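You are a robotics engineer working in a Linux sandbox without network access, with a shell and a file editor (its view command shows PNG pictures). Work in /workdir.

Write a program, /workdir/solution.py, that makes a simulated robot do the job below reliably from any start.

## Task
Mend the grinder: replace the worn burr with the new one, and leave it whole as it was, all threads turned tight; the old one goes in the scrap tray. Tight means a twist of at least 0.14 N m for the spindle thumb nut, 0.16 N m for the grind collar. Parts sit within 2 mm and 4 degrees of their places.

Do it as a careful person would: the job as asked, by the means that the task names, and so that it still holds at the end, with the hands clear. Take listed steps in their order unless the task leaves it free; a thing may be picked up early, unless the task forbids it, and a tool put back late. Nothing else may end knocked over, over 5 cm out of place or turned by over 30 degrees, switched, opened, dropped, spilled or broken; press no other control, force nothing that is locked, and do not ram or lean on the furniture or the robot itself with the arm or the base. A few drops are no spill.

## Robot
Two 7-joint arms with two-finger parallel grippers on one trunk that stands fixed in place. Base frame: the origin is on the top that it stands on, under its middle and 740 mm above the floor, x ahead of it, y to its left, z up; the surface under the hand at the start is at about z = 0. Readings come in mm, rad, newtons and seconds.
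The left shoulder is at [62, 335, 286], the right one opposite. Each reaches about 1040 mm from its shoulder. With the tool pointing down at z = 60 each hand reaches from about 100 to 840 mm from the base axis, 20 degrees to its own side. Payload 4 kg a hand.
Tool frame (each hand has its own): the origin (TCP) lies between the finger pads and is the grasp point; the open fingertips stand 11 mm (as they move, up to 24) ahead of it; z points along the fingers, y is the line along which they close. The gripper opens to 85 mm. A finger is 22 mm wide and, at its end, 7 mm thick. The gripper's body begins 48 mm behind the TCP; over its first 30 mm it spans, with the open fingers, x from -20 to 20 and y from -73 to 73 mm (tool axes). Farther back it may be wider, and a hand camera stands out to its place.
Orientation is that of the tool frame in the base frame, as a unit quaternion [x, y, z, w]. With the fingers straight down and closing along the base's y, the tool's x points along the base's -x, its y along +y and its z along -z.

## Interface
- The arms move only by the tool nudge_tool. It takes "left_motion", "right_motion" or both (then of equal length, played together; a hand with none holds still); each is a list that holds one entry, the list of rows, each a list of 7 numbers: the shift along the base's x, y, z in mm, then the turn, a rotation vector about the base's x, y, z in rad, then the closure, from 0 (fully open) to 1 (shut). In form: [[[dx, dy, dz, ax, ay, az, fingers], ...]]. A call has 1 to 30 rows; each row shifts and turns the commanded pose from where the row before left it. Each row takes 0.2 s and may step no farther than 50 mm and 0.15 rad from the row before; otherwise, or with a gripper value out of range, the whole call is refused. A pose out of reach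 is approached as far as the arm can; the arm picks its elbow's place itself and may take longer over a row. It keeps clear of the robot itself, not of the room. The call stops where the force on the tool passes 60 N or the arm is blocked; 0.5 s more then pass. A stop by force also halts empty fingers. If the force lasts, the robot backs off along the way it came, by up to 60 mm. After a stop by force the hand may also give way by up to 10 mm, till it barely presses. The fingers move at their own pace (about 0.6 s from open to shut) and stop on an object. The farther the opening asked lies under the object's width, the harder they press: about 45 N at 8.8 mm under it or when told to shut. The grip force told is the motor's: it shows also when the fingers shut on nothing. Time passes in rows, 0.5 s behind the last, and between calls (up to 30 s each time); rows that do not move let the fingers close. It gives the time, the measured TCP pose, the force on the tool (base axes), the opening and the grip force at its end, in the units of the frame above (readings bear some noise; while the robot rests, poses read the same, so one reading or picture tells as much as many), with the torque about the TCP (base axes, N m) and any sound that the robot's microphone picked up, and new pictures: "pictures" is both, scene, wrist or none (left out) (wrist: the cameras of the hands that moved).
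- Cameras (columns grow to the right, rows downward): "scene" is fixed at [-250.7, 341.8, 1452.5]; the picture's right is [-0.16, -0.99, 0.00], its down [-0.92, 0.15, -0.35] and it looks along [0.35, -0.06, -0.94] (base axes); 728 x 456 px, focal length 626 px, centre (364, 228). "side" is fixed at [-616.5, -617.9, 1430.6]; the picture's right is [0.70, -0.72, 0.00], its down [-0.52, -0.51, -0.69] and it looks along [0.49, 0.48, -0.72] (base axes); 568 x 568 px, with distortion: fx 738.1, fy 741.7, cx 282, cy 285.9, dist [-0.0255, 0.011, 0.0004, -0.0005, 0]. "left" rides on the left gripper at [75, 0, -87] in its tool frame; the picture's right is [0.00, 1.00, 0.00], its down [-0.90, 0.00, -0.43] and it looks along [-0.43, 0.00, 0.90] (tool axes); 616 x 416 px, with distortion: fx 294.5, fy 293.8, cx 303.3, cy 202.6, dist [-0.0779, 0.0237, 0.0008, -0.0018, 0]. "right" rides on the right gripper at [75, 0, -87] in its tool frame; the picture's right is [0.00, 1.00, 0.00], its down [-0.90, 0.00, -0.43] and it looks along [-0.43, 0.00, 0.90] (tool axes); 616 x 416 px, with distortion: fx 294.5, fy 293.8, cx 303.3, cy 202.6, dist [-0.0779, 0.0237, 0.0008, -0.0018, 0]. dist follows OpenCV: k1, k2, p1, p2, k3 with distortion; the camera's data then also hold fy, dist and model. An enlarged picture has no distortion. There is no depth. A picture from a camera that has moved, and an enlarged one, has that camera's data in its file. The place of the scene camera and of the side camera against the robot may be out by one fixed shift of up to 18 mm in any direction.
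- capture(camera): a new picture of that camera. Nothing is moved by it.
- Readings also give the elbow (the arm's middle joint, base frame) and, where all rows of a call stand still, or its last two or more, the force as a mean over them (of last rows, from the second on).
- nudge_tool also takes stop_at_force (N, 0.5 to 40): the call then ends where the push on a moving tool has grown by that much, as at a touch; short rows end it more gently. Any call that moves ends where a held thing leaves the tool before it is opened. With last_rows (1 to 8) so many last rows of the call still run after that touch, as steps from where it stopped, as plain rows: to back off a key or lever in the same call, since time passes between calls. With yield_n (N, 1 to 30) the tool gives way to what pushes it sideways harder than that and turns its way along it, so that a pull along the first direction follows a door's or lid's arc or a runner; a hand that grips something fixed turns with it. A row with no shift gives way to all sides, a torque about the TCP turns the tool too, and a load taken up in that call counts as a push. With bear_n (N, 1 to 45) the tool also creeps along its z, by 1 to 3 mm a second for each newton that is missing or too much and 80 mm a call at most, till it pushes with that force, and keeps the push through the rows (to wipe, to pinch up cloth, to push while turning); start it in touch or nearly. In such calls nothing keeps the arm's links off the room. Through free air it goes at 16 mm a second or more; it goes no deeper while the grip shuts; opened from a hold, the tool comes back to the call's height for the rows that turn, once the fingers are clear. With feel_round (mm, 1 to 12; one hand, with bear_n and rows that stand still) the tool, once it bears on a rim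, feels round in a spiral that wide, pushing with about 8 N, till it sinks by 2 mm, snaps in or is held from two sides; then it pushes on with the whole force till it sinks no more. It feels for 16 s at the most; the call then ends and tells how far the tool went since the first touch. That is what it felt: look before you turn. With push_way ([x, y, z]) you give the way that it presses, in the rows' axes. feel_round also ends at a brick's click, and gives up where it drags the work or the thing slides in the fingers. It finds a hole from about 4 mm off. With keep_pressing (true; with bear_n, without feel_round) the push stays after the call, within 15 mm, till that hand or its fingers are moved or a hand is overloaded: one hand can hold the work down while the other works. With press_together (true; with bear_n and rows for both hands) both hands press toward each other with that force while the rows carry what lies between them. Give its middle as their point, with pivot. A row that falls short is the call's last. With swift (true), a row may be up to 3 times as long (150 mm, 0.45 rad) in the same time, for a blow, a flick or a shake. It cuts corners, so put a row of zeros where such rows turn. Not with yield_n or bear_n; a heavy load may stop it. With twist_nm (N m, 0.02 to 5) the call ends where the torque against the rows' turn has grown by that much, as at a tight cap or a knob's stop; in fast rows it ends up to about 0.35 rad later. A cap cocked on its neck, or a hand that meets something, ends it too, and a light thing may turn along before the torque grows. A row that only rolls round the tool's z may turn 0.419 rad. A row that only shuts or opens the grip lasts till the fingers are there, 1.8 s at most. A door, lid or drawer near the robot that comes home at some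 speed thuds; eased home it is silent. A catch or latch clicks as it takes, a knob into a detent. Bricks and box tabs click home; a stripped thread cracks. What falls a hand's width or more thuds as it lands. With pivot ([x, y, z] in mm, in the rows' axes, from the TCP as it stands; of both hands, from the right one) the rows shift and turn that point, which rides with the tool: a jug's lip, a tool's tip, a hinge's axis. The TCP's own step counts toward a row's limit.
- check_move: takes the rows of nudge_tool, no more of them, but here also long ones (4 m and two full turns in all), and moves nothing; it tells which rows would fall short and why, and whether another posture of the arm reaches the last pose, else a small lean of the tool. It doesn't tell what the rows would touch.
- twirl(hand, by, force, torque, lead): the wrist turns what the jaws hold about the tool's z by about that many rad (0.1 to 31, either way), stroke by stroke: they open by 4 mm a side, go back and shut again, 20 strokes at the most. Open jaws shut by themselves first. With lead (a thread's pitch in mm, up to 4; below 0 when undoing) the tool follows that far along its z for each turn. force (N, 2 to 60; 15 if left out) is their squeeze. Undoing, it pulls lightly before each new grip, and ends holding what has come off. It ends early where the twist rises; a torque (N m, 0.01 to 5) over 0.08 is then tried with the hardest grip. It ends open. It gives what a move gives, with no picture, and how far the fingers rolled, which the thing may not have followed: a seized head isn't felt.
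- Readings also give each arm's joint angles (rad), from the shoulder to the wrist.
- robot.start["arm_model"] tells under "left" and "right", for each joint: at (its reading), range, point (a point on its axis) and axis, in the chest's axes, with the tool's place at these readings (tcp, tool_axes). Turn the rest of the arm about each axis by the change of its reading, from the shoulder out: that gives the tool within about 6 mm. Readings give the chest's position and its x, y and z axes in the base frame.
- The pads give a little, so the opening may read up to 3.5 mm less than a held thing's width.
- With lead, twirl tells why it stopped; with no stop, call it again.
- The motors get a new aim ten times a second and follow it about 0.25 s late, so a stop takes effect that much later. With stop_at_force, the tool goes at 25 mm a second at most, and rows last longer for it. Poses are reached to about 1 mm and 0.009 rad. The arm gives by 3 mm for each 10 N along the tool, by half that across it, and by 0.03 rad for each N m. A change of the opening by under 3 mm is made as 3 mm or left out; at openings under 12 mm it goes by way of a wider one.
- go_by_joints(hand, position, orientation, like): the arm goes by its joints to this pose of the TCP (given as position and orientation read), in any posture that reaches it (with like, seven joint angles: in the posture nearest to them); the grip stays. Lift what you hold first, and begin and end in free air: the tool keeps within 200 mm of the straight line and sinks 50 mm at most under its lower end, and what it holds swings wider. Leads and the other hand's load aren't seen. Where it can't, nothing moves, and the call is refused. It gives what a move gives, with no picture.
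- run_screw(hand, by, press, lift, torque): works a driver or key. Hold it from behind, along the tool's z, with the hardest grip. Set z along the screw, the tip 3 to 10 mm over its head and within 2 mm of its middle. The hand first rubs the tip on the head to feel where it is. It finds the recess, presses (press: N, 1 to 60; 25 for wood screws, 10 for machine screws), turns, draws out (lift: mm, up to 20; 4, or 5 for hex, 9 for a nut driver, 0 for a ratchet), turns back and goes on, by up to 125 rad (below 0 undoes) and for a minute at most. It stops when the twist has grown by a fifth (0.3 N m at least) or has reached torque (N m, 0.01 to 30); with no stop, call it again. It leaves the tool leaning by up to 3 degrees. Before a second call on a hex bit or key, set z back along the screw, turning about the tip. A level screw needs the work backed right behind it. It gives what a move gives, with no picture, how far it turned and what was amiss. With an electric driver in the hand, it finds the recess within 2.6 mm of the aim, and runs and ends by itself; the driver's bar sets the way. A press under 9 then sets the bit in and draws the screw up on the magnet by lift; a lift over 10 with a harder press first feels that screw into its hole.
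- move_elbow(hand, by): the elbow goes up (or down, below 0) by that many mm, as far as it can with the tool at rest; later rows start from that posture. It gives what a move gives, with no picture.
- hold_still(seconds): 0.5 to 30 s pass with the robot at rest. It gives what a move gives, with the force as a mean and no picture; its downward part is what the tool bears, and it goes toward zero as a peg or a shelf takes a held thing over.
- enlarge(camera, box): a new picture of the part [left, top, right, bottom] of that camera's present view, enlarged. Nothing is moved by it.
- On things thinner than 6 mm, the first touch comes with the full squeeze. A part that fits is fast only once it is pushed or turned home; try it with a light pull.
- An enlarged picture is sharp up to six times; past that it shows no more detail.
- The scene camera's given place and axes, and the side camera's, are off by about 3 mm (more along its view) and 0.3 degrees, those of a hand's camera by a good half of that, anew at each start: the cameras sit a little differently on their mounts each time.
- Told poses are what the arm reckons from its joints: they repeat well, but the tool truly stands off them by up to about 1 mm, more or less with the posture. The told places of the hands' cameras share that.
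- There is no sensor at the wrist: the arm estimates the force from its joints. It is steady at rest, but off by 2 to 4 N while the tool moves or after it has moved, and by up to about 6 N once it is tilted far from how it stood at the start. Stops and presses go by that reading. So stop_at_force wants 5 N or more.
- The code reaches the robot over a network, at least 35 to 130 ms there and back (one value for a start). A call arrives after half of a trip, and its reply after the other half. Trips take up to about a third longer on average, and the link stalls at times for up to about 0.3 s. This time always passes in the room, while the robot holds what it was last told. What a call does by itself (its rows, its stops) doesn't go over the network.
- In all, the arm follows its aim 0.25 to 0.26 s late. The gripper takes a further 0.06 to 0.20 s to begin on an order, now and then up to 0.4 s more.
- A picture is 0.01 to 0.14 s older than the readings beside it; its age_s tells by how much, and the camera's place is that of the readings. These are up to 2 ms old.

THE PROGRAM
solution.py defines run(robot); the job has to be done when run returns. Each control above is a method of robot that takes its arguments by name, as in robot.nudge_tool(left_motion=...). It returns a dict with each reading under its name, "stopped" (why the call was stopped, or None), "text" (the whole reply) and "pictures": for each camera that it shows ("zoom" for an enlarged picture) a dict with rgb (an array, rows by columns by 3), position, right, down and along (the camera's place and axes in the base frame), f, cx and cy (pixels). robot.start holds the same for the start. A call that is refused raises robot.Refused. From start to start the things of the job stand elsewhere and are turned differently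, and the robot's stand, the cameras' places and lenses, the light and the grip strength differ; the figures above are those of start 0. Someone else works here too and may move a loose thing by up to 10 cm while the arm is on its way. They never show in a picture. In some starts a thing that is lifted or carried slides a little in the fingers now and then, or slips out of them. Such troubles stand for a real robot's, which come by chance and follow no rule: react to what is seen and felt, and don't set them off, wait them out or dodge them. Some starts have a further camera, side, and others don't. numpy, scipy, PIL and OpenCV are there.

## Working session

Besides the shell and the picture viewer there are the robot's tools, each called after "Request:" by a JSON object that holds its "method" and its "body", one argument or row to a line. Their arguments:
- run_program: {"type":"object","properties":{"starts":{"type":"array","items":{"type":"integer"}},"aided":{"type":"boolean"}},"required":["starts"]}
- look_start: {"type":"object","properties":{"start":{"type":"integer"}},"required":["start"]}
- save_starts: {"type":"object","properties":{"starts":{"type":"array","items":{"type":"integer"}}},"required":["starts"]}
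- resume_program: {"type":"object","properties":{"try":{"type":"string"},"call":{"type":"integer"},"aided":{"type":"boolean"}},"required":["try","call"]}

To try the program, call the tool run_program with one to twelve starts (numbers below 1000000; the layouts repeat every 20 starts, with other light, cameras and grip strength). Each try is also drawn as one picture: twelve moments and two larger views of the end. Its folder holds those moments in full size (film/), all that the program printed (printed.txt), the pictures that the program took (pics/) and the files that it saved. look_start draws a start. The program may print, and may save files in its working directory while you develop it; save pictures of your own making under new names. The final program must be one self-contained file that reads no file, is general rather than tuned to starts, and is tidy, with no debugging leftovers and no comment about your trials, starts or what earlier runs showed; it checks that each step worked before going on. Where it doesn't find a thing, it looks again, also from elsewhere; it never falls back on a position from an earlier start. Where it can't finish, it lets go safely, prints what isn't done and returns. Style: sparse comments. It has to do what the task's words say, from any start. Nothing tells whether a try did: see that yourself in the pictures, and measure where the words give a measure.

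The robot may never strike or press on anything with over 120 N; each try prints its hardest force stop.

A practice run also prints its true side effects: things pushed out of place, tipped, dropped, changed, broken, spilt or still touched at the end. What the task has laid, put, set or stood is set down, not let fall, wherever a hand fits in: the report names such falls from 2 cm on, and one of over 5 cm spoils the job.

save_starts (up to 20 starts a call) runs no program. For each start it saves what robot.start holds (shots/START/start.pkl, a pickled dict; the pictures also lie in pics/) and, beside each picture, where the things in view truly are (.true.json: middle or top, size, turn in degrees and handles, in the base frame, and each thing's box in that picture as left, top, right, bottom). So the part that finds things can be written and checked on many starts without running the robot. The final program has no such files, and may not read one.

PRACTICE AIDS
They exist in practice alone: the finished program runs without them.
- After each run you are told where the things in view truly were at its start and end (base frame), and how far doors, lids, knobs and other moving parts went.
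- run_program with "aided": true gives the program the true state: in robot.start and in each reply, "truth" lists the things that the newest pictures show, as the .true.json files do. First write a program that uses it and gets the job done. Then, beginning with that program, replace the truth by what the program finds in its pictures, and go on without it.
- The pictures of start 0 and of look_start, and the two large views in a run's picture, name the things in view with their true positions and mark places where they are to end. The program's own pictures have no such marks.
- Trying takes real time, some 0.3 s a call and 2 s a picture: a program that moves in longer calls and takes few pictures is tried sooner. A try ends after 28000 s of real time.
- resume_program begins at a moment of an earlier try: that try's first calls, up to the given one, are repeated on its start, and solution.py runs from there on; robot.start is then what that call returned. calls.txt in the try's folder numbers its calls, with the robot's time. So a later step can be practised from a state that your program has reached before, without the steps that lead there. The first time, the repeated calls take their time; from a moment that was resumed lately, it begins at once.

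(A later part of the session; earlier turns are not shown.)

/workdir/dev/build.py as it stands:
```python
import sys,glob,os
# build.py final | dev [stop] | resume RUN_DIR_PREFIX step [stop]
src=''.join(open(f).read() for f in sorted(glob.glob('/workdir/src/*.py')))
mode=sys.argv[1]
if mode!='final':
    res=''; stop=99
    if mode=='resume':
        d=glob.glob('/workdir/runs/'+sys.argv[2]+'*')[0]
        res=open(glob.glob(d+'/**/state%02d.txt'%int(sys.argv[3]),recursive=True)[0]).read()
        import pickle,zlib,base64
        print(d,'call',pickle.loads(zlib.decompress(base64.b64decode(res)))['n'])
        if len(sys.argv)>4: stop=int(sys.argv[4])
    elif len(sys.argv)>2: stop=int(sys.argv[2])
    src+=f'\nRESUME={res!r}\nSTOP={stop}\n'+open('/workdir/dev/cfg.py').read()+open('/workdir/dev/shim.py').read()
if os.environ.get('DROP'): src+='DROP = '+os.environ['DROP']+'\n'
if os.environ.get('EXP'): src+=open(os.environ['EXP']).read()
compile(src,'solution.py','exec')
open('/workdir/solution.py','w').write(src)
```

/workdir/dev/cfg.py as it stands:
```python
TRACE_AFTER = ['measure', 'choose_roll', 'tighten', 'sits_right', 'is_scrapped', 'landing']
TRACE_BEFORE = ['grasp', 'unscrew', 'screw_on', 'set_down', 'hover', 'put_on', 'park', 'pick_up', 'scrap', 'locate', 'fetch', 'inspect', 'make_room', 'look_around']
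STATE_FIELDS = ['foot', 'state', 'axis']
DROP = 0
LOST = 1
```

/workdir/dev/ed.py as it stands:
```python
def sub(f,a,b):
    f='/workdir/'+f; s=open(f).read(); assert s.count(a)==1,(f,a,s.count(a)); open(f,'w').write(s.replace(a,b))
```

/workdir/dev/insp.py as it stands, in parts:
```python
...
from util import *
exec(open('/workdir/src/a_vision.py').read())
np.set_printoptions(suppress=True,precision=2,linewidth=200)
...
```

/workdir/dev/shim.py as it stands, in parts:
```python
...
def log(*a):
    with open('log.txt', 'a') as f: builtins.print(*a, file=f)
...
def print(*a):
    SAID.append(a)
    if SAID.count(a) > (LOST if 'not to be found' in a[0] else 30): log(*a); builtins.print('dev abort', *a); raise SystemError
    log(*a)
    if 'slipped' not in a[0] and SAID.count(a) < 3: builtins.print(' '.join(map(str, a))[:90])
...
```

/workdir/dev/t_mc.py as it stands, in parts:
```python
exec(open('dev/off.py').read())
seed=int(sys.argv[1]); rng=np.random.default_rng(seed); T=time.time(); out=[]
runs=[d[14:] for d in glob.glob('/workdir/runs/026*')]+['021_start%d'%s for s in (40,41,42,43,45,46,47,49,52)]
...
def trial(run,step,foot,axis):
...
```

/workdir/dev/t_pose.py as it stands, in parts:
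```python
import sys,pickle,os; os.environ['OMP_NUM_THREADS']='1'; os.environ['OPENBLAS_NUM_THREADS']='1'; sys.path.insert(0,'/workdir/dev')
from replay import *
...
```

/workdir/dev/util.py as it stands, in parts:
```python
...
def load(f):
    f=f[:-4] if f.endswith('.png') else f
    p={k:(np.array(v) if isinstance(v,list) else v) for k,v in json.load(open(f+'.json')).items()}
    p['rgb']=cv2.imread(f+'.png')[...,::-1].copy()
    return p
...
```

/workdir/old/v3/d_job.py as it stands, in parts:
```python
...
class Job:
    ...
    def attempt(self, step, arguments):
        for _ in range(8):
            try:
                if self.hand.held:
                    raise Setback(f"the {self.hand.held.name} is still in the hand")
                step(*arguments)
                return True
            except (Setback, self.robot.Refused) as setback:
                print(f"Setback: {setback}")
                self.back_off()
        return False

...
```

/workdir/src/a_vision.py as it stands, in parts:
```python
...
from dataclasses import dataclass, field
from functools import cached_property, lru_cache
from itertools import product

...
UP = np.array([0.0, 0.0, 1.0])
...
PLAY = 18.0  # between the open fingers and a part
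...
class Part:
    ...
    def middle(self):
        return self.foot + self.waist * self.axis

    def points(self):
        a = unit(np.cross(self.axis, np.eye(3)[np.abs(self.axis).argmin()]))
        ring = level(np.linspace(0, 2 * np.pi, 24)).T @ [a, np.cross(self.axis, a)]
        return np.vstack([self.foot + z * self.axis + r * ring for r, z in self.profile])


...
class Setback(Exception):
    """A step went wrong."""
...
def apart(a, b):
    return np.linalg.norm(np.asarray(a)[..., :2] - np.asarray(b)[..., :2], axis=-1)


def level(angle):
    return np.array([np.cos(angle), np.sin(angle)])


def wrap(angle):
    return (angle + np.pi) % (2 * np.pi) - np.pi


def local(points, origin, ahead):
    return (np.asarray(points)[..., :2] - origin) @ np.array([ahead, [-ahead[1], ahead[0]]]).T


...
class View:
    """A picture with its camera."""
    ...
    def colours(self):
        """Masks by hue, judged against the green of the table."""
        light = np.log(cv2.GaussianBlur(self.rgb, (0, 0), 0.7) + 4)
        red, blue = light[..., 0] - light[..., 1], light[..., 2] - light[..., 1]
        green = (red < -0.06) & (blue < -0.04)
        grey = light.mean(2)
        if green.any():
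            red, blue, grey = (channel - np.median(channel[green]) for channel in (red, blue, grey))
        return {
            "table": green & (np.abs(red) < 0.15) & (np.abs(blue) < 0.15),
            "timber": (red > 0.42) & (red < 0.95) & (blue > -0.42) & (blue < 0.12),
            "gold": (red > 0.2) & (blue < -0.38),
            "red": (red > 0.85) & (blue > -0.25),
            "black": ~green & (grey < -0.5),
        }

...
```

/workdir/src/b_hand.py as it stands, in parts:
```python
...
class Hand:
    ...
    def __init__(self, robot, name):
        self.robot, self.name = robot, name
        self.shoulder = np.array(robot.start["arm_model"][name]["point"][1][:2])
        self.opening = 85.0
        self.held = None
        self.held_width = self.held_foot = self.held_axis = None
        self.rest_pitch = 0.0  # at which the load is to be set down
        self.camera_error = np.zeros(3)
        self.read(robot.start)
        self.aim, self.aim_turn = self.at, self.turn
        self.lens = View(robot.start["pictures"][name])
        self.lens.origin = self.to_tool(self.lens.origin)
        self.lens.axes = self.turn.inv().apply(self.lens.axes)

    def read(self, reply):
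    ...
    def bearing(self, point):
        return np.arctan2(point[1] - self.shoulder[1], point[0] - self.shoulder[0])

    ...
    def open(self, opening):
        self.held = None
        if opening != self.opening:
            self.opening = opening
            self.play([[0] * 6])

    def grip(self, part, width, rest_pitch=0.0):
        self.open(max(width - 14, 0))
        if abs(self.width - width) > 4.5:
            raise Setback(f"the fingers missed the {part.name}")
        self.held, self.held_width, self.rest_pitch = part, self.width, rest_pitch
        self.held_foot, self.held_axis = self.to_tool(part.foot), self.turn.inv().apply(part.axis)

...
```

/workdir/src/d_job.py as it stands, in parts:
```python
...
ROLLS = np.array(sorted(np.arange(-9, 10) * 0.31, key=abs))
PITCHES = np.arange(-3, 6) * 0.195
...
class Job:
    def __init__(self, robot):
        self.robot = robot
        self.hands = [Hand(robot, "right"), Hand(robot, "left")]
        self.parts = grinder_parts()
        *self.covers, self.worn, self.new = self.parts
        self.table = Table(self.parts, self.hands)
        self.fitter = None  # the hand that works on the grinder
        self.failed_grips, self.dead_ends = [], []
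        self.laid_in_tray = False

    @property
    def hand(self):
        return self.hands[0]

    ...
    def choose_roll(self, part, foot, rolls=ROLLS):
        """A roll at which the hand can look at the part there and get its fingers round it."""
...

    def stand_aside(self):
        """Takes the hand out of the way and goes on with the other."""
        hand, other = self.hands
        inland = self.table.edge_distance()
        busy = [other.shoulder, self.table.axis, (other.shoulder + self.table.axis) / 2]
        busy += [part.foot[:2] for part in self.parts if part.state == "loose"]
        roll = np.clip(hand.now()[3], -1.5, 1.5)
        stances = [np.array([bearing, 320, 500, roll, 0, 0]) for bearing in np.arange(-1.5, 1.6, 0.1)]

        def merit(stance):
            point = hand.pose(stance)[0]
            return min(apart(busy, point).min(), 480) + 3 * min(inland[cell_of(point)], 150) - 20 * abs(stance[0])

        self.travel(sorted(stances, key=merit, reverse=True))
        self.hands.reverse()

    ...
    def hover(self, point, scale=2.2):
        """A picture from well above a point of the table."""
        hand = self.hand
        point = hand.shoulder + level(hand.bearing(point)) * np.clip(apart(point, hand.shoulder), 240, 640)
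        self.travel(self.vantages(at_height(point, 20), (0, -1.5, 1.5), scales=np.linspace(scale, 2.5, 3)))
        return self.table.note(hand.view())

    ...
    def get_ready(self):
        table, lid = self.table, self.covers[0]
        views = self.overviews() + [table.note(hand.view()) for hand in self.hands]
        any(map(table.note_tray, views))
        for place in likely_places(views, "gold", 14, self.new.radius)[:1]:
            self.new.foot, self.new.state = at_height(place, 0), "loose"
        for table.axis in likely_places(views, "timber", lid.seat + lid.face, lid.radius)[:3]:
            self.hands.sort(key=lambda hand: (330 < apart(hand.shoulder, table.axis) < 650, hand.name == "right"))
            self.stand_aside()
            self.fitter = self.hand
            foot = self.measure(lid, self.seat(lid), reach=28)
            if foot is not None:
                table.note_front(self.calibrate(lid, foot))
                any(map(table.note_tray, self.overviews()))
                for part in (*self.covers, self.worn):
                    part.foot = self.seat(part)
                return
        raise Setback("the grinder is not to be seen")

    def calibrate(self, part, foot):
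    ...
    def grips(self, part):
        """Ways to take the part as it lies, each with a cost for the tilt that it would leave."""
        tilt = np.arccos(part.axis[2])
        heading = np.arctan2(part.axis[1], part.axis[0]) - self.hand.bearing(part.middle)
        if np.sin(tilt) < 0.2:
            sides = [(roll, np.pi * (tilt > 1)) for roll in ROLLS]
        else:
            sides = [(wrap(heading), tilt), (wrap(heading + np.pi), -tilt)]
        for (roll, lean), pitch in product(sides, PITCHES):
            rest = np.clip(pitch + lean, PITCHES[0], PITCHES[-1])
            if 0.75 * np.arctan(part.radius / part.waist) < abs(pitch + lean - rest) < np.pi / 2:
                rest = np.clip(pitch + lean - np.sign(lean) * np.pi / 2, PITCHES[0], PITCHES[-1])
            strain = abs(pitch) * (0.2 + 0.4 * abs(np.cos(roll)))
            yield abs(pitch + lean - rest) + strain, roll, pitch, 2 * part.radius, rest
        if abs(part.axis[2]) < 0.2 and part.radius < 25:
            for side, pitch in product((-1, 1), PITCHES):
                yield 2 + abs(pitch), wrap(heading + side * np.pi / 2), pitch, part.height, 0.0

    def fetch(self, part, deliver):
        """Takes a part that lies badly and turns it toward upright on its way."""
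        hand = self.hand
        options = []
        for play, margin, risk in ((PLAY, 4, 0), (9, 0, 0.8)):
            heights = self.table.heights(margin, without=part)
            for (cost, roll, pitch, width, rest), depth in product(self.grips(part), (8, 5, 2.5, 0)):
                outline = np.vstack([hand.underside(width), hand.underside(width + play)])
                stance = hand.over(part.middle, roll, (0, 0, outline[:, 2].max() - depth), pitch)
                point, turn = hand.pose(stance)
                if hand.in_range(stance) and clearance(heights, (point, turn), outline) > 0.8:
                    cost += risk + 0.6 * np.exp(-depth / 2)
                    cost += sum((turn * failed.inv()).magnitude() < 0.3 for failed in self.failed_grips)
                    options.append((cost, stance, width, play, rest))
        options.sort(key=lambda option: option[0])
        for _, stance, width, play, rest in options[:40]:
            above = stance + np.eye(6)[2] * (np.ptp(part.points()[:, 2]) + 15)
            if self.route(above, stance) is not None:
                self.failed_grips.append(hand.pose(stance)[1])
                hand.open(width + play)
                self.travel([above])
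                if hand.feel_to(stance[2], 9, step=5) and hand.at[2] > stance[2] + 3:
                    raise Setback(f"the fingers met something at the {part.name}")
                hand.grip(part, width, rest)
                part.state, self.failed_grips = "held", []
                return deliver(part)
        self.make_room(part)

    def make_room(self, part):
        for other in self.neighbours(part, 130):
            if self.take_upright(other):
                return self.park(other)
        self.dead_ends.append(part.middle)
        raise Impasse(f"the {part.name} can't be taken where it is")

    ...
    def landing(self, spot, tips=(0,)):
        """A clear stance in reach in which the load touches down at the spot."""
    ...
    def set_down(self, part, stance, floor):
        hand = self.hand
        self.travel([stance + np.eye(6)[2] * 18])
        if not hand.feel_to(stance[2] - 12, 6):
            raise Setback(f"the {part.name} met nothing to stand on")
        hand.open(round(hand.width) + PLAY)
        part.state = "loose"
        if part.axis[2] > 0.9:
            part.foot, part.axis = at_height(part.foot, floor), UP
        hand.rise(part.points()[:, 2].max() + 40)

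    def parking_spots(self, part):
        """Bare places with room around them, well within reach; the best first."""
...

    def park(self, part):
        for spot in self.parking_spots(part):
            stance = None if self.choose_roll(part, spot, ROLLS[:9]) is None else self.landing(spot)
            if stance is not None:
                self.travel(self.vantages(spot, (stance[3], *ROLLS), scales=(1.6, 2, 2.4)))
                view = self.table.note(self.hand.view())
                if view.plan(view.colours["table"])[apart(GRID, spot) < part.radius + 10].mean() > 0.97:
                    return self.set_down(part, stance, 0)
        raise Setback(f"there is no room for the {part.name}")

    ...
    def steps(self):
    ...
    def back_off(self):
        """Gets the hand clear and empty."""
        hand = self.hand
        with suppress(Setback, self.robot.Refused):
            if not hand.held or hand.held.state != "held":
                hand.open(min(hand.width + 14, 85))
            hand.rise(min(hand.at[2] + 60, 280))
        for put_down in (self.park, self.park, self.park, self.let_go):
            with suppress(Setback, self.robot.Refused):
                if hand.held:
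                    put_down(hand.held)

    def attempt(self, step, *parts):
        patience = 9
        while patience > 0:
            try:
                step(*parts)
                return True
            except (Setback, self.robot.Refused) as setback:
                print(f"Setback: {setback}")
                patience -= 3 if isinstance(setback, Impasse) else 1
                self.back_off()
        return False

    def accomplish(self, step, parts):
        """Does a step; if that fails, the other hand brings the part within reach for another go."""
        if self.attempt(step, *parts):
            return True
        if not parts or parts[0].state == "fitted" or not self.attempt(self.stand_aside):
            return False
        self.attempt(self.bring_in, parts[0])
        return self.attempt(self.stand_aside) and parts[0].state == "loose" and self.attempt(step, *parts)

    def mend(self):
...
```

View /workdir/v/f.png

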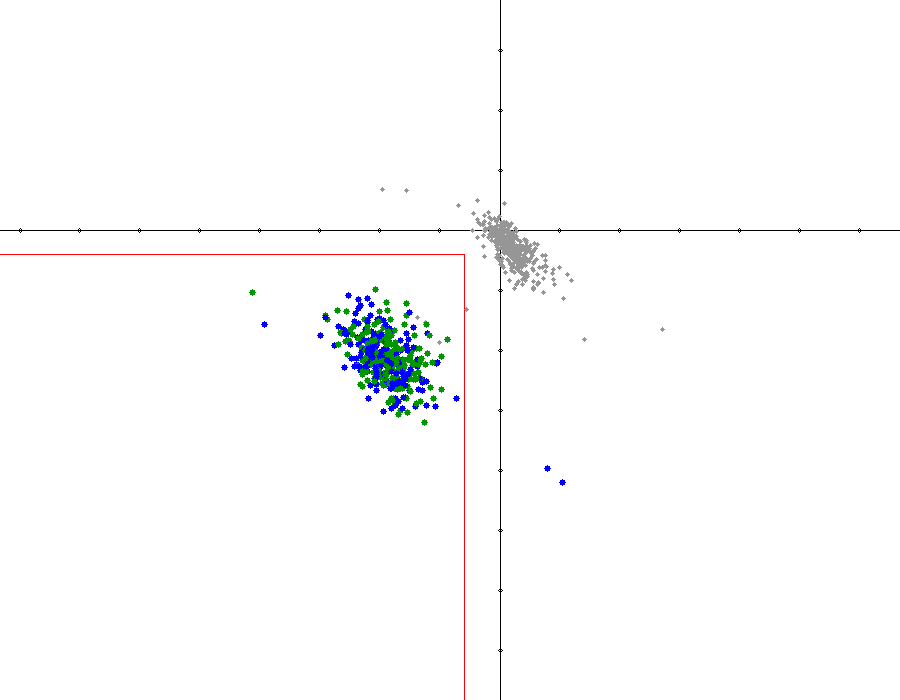

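```bash
cd /workdir && cat > /tmp/t7.py <<'E'
import glob,cv2,numpy as np,random
random.seed(0)
fs=glob.glob('runs/0[23]*/pics/*_right.png')+glob.glob('runs/029*/pics/*_left.png'); random.shuffle(fs); R=[]
def masks(f):
    im=cv2.imread(f); L=np.log(cv2.GaussianBlur(im[...,::-1].astype(np.float32),(0,0),.7)+4); r,b=L[...,0]-L[...,1],L[...,2]-L[...,1]
    g=(r<-.06)&(b<-.04); old=g&(abs(r-np.median(r[g]))<.15)&(abs(b-np.median(b[g]))<.15)
    g=.6*r+.8*b<-.16; d=np.hypot(r-np.median(r[g]),b-np.median(b[g]))
    return im,old,d
for f in fs[:700]:
    im,old,d=masks(f); core=cv2.erode(cv2.morphologyEx(old.astype(np.uint8),cv2.MORPH_CLOSE,np.ones((3,3))),np.ones((9,9)))>0
    R.append([(~old[core]).mean()]+[(d[core]>t).mean() for t in (.1,.12,.14,.16)])
R=np.array(R); print(np.percentile(R,[50,90,99,100],axis=0).round(4))
ims=[]
for i in np.argsort(-R[:,3])[:24:2]:
    im,old,d=masks(fs[i]); im[old&(d>.14)]=(255,0,255); im[~old&(d<.14)]=(255,255,0); im=cv2.resize(im,None,fx=.58,fy=.58,interpolation=cv2.INTER_AREA); cv2.putText(im,fs[i][5:-4],(2,14),0,.45,(0,255,255)); ims.append(im)
cv2.imwrite('v/f.png',np.vstack([np.hstack(ims[i:i+4]) for i in range(0,len(ims),4)]))
E
python3 /tmp/t7.py
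```

```text
[[0.0007 0.0042 0.0023 0.0013 0.0006]
 [0.0039 0.0169 0.0106 0.0063 0.003 ]
 [0.0105 0.0677 0.041  0.02   0.0097]
 [0.0162 0.0822 0.0645 0.0431 0.0208]]
```

View /workdir/v/f.png

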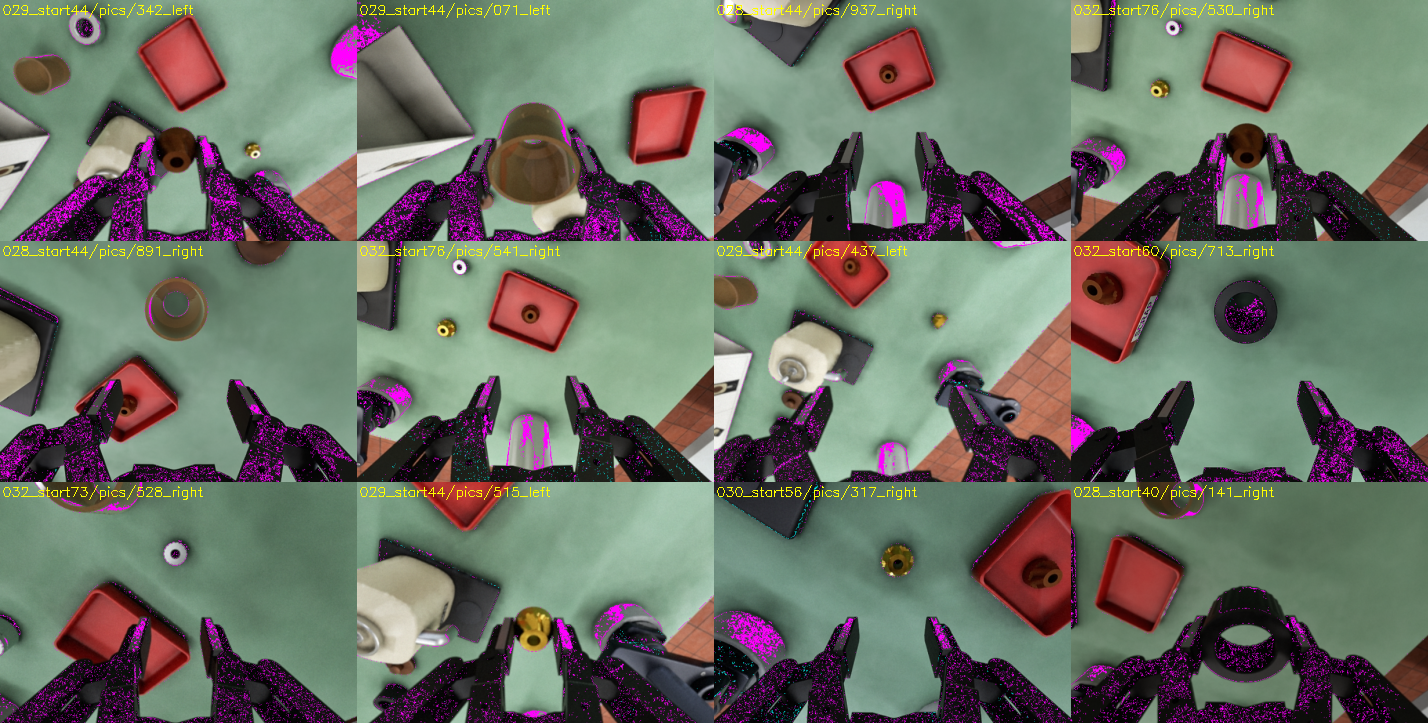

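```bash
cd /workdir && python3 - <<'E'
import sys; sys.path.insert(0,'/workdir/dev')
from ed import sub
sub('src/a_vision.py','''        """Masks by hue, judged against the green of the table."""''','''        """Masks by hue, judged against the table, which stays green under a warm or cold cast."""''')
sub('src/a_vision.py','''        green = (red < -0.06) & (blue < -0.04)
''','''        green = 0.6 * red + 0.8 * blue < -0.16
''')
sub('src/a_vision.py','''        return {
            "table": green & (np.abs(red) < 0.15) & (np.abs(blue) < 0.15),
''','''        table = (np.hypot(red, blue) < 0.13) & (grey > -1.2)
        return {
            "table": table,
''')
sub('src/a_vision.py','''"black": ~green &''','''"black": ~table &''')
E
cat > /tmp/t8.py <<'E'
import sys; sys.path.insert(0,'/workdir/dev')
from replay import *
import random; random.seed(1)
def V(f):
    p=json.load(open(f[:-4]+'.json')); p['rgb']=cv2.imread(f)[...,::-1]; return S.View(p)
fs=glob.glob('runs/0[23]*/pics/*_right.png')+glob.glob('runs/029*/pics/*_left.png'); random.shuffle(fs); fs=fs[:500]+glob.glob('shots/*/pics/000*.png'); R=[]
for f in fs:
    v=V(f); L=np.log(cv2.GaussianBlur(v.rgb,(0,0),.7)+4); r,b=L[...,0]-L[...,1],L[...,2]-L[...,1]; g=.6*r+.8*b<-.16
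    R.append((v.colours['table'].mean(),v.colours['table'][g].mean()))
R=np.array(R); print(np.percentile(R,[0,1,10,50],axis=0))
ims=[]
for f in [fs[i] for i in np.argsort(R[:,1])[:3]]+[fs[i] for i in np.argsort(R[:,0])[:1]]+['shots/230/pics/000_scene.png','shots/202/pics/000_left.png','runs/032_start73/pics/000_right.png','runs/032_start73/pics/000_left.png']+fs[:4]:
    v=V(f); im=cv2.imread(f); t=v.colours['table']; im[t]=im[t]*.6+[100,0,0]; im=cv2.resize(im,(360,240),interpolation=cv2.INTER_AREA); cv2.putText(im,f[5:-4],(2,14),0,.45,(0,255,255)); ims.append(im)
cv2.imwrite('v/f.png',np.vstack([np.hstack(ims[i:i+4]) for i in range(0,len(ims),4)]))
E
python3 /tmp/t8.py
```

```text
[[0.14 0.7 ]
 [0.25 0.75]
 [0.37 0.81]
 [0.59 0.89]]
```

View /workdir/v/f.png

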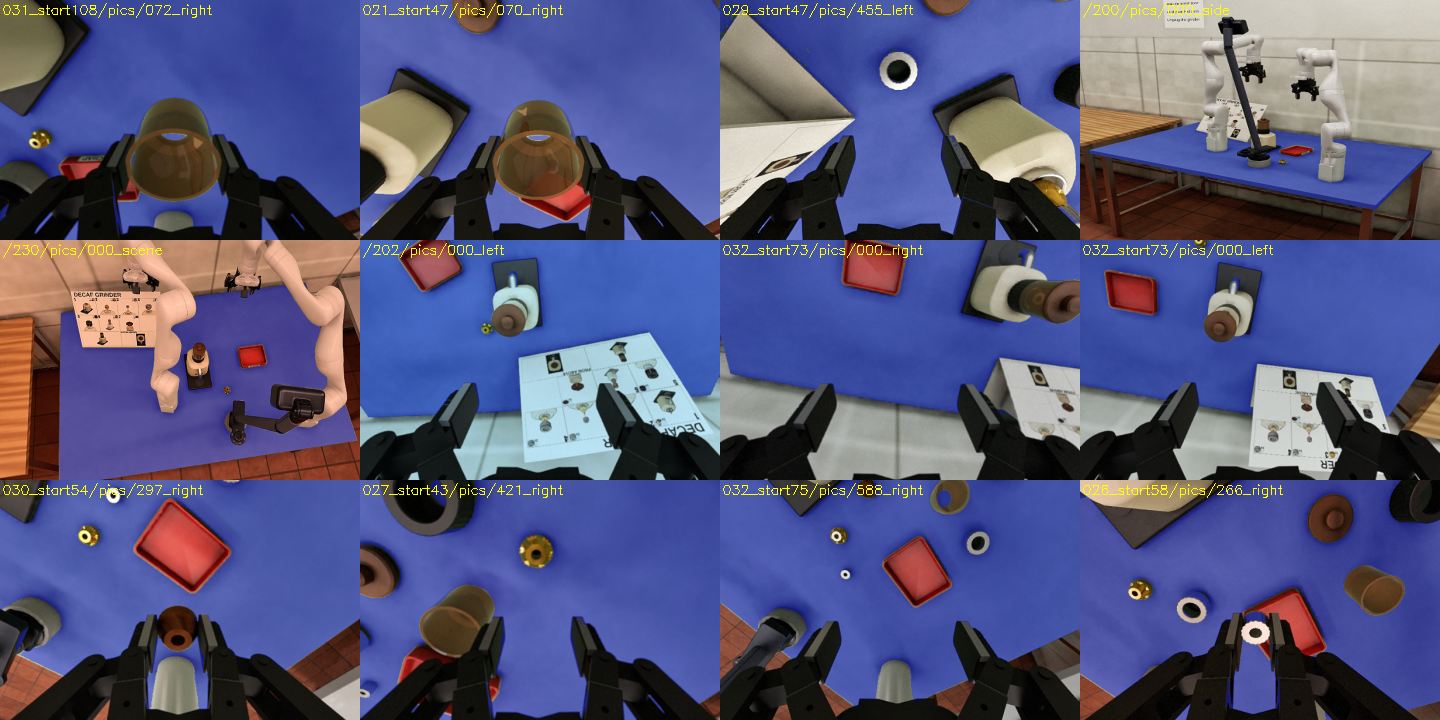

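```bash
cd /workdir && python3 - <<'E'
import cv2,numpy as np
im=cv2.imread('shots/200/pics/000_side.png'); h,w=im.shape[:2]; print(im.shape)
a=cv2.resize(im[:int(h*.16),int(w*.2):int(w*.4)],(600,400),interpolation=cv2.INTER_CUBIC)
b=cv2.resize(cv2.imread('shots/230/pics/000_left.png')[::-1,::-1][140:400,0:400],(616,400),interpolation=cv2.INTER_CUBIC)
cv2.imwrite('v/m.png',np.hstack([a,b]))
E
```

```text
(568, 568, 3)
```

View /workdir/v/m.png

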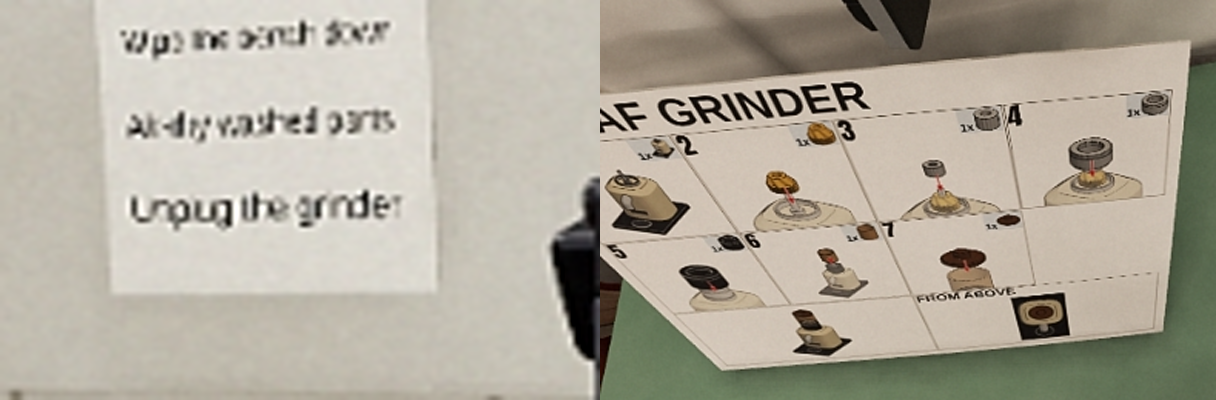

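```bash
cd /workdir && python3 - <<'E'
import sys; sys.path.insert(0,'/workdir/dev')
from ed import sub
f='src/d_job.py'
sub('src/a_vision.py','from itertools import product','from itertools import cycle, product')
sub(f,'''        self.laid_in_tray = False

''','''        self.laid_in_tray = False
        self.lookouts = cycle(350 * level(angle) for angle in (0, 0.8, -0.8))

''')
sub(f,'''    def stand_aside(self):
        """Takes the hand out of the way and goes on with the other."""''','''    def stand_aside(self, work):
        """Takes the hand away from the place of work and goes on with the other."""''')
sub(f,'''[other.shoulder, self.table.axis, (other.shoulder + self.table.axis) / 2]''','''[other.shoulder, work, (other.shoulder + work) / 2]''')
sub(f,'''            self.stand_aside()
''','''            self.stand_aside(table.axis)
''')
sub(f,'''        raise Setback("the grinder is not to be seen")
''','''        table.axis, lookout = None, next(self.lookouts)
        self.stand_aside(lookout)
        self.hover(lookout, 3.4)
        raise Setback("the grinder is not to be seen")
''')
sub(f,'''        if not parts or parts[0].state == "fitted" or not self.attempt(self.stand_aside):
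            return False
        self.attempt(self.bring_in, parts[0])
        return self.attempt(self.stand_aside) and parts[0].state == "loose" and self.attempt(step, *parts)
''','''        swap_hands = partial(self.attempt, self.stand_aside, self.table.axis)
        if not parts or parts[0].state == "fitted" or not swap_hands():
            return False
        self.attempt(self.bring_in, parts[0])
        return swap_hands() and parts[0].state == "loose" and self.attempt(step, *parts)
''')
sub('src/a_vision.py','import cached_property, lru_cache','import cached_property, lru_cache, partial')
sub(f,'''    def attempt(self, step, *parts):''','''    def attempt(self, step, *arguments):''')
sub(f,'''                step(*parts)
''','''                step(*arguments)
''')
sub(f,'''        if abs(part.axis[2]) < 0.2 and part.radius < 25:
            for side, pitch in product((-1, 1), PITCHES):
                yield 2 + abs(pitch), wrap(heading + side * np.pi / 2), pitch, part.height, 0.0
''','''        # Skew grips only get a part out of a tight corner.
        for skew, pitch in product(np.arange(20) * np.pi / 10 if np.sin(tilt) > 0.2 else (), PITCHES[1::2]):
            across = local(part.points(), part.middle[:2], level(bearing + heading + skew))[:, 1]
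            width = round(2 * np.abs(across).max())
            if part.radius < 25 or abs(np.sin(skew)) < 0.6:
                yield 2 + abs(pitch) + width / (4 * part.radius), wrap(heading + skew), pitch, width, 0.0
''')
sub(f,'''        tilt = np.arccos(part.axis[2])
        heading = np.arctan2(part.axis[1], part.axis[0]) - self.hand.bearing(part.middle)
''','''        tilt, bearing = np.arccos(np.clip(part.axis[2], -1, 1)), self.hand.bearing(part.middle)
        heading = np.arctan2(part.axis[1], part.axis[0]) - bearing
''')
sub(f,'''            for (cost, roll, pitch, width, rest), depth in product(self.grips(part), (8, 5, 2.5, 0)):
''','''            grips = [grip for grip in self.grips(part) if grip[3] + play <= 85]
            for (cost, roll, pitch, width, rest), depth in product(grips, (8, 5, 2.5, 0)):
''')
sub(f,'''                hand.grip(part, width, rest)
''','''                hand.open(0)
                hand.grip(part, np.clip(hand.width, min(part.height, width), width), rest)
''')
sub(f,'''                return self.park(other)
''','''                return self.park(other, [part.middle])
''')
sub(f,'''    def park(self, part):
        for spot in self.parking_spots(part):
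            stance = None if self.choose_roll(part, spot, ROLLS[:9]) is None else self.landing(spot)
            if stance is not None:
''','''    def park(self, part, shun=()):
        for spot in self.parking_spots(part):
            if any(apart(spot, place) < 140 for place in shun) or self.choose_roll(part, spot, ROLLS[:9]) is None:
                continue
            stance = self.landing(spot)
            if stance is not None:
''')
sub(f,'''        hand.open(round(hand.width) + PLAY)
''','''        hand.open(hand.width + PLAY)
''')
sub(f,'''hand.open(min(hand.width + 14, 85))''','''hand.open(hand.width + 14)''')
sub('src/b_hand.py','''        self.held = None
        if opening != self.opening:
''','''        self.held, opening = None, np.clip(round(opening), 0, 85)
        if opening != self.opening:
''')
sub('src/b_hand.py','self.open(max(width - 14, 0))','self.open(width - 14)')
E
cat > /tmp/t9.py <<'E'
import sys; sys.argv=['',-1]
exec(open('dev/t_mc.py').read())
ax=np.r_[np.sin(2.02)*level(-.785),np.cos(2.02)]
r0=restore
def restore(run,step):
    j=r0(run,step); j.table.tray=(np.array([267,-146.]),level(np.radians(-104))); return j
t=time.time(); r,job,p=trial('032_start73',6,np.array([304,-74,14])-11*ax,ax); print(r,job.failed_grips[0].as_matrix()[:,1:].T,time.time()-t)
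E
export OMP_NUM_THREADS=1 OPENBLAS_NUM_THREADS=1; python3 /tmp/t9.py; (python3 dev/t_mc.py 11 400 & python3 dev/t_mc.py 12 400; wait)
```

```text
{'ok': 80, 'room': 0, 'grip': 0, 'look': 0}
{'ok': 83, 'room': 0, 'grip': 0, 'look': 0}Traceback (most recent call last):
  File "/tmp/t9.py", line 2, in <module>
    exec(open('dev/t_mc.py').read())
    ~~~~^^^^^^^^^^^^^^^^^^^^^^^^^^^^
  File "<string>", line 2, in <module>
  File "numpy/random/_generator.pyx", line 5082, in numpy.random._generator.default_rng
  File "numpy/random/_pcg64.pyx", line 123, in numpy.random._pcg64.PCG64.__init__
  File "numpy/random/bit_generator.pyx", line 535, in numpy.random.bit_generator.BitGenerator.__init__
  File "numpy/random/bit_generator.pyx", line 315, in numpy.random.bit_generator.SeedSequence.__init__
  File "numpy/random/bit_generator.pyx", line 389, in numpy.random.bit_generator.SeedSequence.get_assembled_entropy
  File "numpy/random/bit_generator.pyx", line 140, in numpy.random.bit_generator._coerce_to_uint32_array
  File "numpy/random/bit_generator.pyx", line 70, in numpy.random.bit_generator._int_to_uint32_array
ValueError: expected non-negative integer
```

```bash
cd /workdir && sed -i 's/default_rng(seed)/default_rng(abs(seed))/' dev/t_mc.py && python3 /tmp/t9.py; awk '/DROP worn/{f=1} f' runs/032_start73/log.txt | head -10 | cut -c1-140; cat > dev/e_lost.py <<'E'

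def experiment(job, spy):
    h = job.hand; h.read(spy.start); h.aim, h.aim_turn, h.opening = h.at, h.turn, round(h.width)
    p = job.steps()[0][2][0]; p.state, p.foot = 'lost', h.at - p.grip * UP
    job.mend()
E
EXP=dev/e_lost.py python3 dev/build.py resume 032_start73 6 7
```

```text
ok [[ 0.99 -0.16  0.  ]
 [ 0.06  0.38 -0.92]] 3.7707087993621826
DROP worn burr
    #511 t671.4 r n3 d[  2.1 -68.1   2.7] a-0.07 o36  -> [320.4, 78.4, 208.4] w 36.4 g 0.2 F [-0.9, 0.5, 1.0] Mz 0.04 q7 0.264 el 67 
        TRUTH worn burr [313.0, -69.0, 14.0] 120 -106.0
        TRUTH tray [267.0, -146.0, 13.0] 0 -104.0
    #512 t672.6 r n1 d[0. 0. 0.] a0.00 o18  -> [320.4, 78.6, 208.3] w 18.5 g 0.1 F [-0.8, 0.5, 1.0] Mz 0.04 q7 0.262 el 67 
        TRUTH worn burr [304.0, -74.0, 14.0] 116 -126.0
Setback: the worn burr slipped out of the fingers
    #513 t673.7 r n1 d[0. 0. 0.] a0.00 o32  -> [320.4, 78.6, 208.2] w 32.5 g 0.0 F [-0.9, 0.5, 1.0] Mz 0.03 q7 0.262 el 67 
    #514 t674.9 r n3 d[ 0.   0.  59.9] a-0.00 o32  -> [320.7, 78.3, 268.7] w 32.5 g 0.0 F [0.7, 1.5, -0.8] Mz -0.18 q7 0.241 el 64 
  > locate (worn burr)
/workdir/runs/032_start73 call 497
```

Request:
{"method": "resume_program", "body": {
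  "try": "032_start73",
  "call": 514,
  "aided": true
}}

```text
start 73: the program ran to its end; ended at 824 s after 124 calls; force stops 1, the hardest at 62 N; side effects: none; picture: runs/035_start73/film.png
truly, at the start (base frame, mm): new burr middle [144.0, 69.0, 11.0], turned 100.0 degrees; amber bean hopper middle [318.0, 146.0, 179.0], turned -102.0 degrees; timber hopper lid middle [318.0, 146.0, 215.0], turned -102.0 degrees; grind collar middle [318.0, 146.0, 139.0], turned -102.0 degrees; decaf scrap top [269.0, -140.0, 4.0], turned -102.0 degrees; scrap tray middle [269.0, -140.0, 13.0], turned -102.0 degrees; decaf grinder body middle [296.0, 150.0, 79.0], turned -102.0 degrees
truly, at the end (base frame, mm): new burr middle [144.0, 69.0, 11.0], turned 100.0 degrees; outer burr ring middle [197.0, 4.0, 14.0], turned -95.0 degrees; amber bean hopper middle [418.0, -56.0, 28.0], turned -152.0 degrees; timber hopper lid middle [504.0, 56.0, 14.0], turned -137.0 degrees; spindle thumb nut middle [391.0, -136.0, 8.0], turned -82.0 degrees; grind collar middle [528.0, -56.0, 18.0], turned 57.0 degrees; worn burr middle [272.0, -144.0, 15.0], turned -87.0 degrees; decaf scrap top [267.0, -147.0, 4.0], turned -104.0 degrees; scrap tray middle [267.0, -147.0, 13.0], turned -104.0 degrees; decaf grinder body middle [296.0, 150.0, 79.0], turned -102.0 degrees
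```

```bash
cd /workdir && grep -E "Setback|> (park|scrap|set_down|fetch|locate|make_room)|POSE|GRIP|is_scrapped|TRUTH (worn|tray)| o0 " runs/035_start73/log.txt | cut -c1-150 | head -40; export OMP_NUM_THREADS=1 OPENBLAS_NUM_THREADS=1; (python3 dev/t_dry.py 0 & python3 dev/t_dry.py 1; wait)
```

```text
        TRUTH tray [267.0, -146.0, 13.0] 0 -104.0
  > locate (worn burr)
  POSE 507 worn burr at [319. 146. 148.] -> [323.7 140.1 131.6] tilt 2 head 83 sup 0.13 truth None err None
        TRUTH worn burr [304.0, -74.0, 14.0] 116 -126.0
  POSE 525 worn burr at [304. -60.  14.] -> [304.4 -73.5  14. ] tilt 116 head -45 sup 0.43 truth ([304.0, -74.0, 14.0], 116, -126.0) err 0.6
  > fetch (worn burr <bound method _trace.<locals>.g of <<run_path>.Job object at 0x7f2362bf0830>>)
        TRUTH worn burr [303.0, -74.0, 14.0] 116 -126.0
        TRUTH tray [267.0, -147.0, 13.0] 0 -104.0
    #532 t712.9 r n1 d[0. 0. 0.] a0.00 o0  -> [300.1, -75.9, 30.5] w 33.3 g 41.8 F [-1.1, 1.1, 0.1] Mz -0.21 q7 1.532 el -200 
        TRUTH worn burr [302.0, -74.0, 14.0] 116 -126.0
  GRIP worn burr width 33.3 stance [  0.83 351.66  30.35   0.59   0.39  -0.06] rest 0.0 joints [ 0.05  0.75 -0.69  2.45 -0.64 -0.26  1.53]
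  > park (worn burr)
        TRUTH worn burr [302.0, -75.0, 95.0] 116 -126.0
        TRUTH worn burr [445.0, -156.0, 150.0] 102 173.0
        TRUTH worn burr [445.0, -155.0, 151.0] 102 173.0
  > set_down (worn burr [  0.44 454.06  31.71  -0.     0.    -0.  ] 0)
        TRUTH worn burr [469.0, -144.0, 94.0] 102 173.0
        TRUTH worn burr [469.0, -144.0, 32.0] 102 173.0
        TRUTH worn burr [469.0, -144.0, 15.0] 102 173.0
        TRUTH worn burr [476.0, -151.0, 14.0] 116 -155.0
  > locate (worn burr)
  POSE 557 worn burr at [ 472. -140.   14.] -> [ 476.6 -151.2   12.2] tilt 116 head -123 sup 0.49 truth ([476.0, -151.0, 14.0], 116, -155.0) err 1.9
  > fetch (worn burr <bound method _trace.<locals>.g of <<run_path>.Job object at 0x7f2362bf0830>>)
    #564 t754.6 r n1 d[0. 0. 0.] a0.00 o0  -> [474.6, -154.4, 28.8] w 30.7 g 42.2 F [-1.2, 1.7, 0.1] Mz -0.33 q7 -1.297 el -285 
  GRIP worn burr width 30.7 stance [  0.41 449.73  27.55  -2.56   0.49  -0.32] rest 0.98 joints [-0.53  1.01 -0.92  2.26 -0.79 -0.35 -1.3 ]
  > park (worn burr)
        TRUTH worn burr [476.0, -151.0, 97.0] 116 -155.0
        TRUTH worn burr [474.0, -161.0, 152.0] 82 -20.0
        TRUTH worn burr [474.0, -161.0, 153.0] 82 -20.0
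  > set_down (worn burr [  0.41 449.15  21.18   1.27   0.97   0.11] 0)
        TRUTH worn burr [472.0, -139.0, 110.0] 26 -67.0
        TRUTH worn burr [471.0, -139.0, 35.0] 26 -67.0
        TRUTH worn burr [472.0, -139.0, 18.0] 26 -67.0
        TRUTH worn burr [471.0, -137.0, 11.0] 0 -69.0
  > locate (worn burr)
  POSE 591 worn burr at [ 473. -140.   14.] -> [ 471.1 -137.1   10.4] tilt 0 head 27 sup 0.41 truth ([471.0, -137.0, 11.0], 0, -69.0) err 0.6
  > scrap (worn burr)
        TRUTH worn burr [471.0, -137.0, 92.0] 0 -69.0
        TRUTH worn burr [253.0, -158.0, 204.0] 0 -51.0
        TRUTH worn burr [253.0, -158.0, 203.0] 0 -51.0
236 0 right [257. 586. 500.] 505.0 99.0
ok 60
227 0 right [373. 272. 500.] 233.0 147.0
ok 60
```

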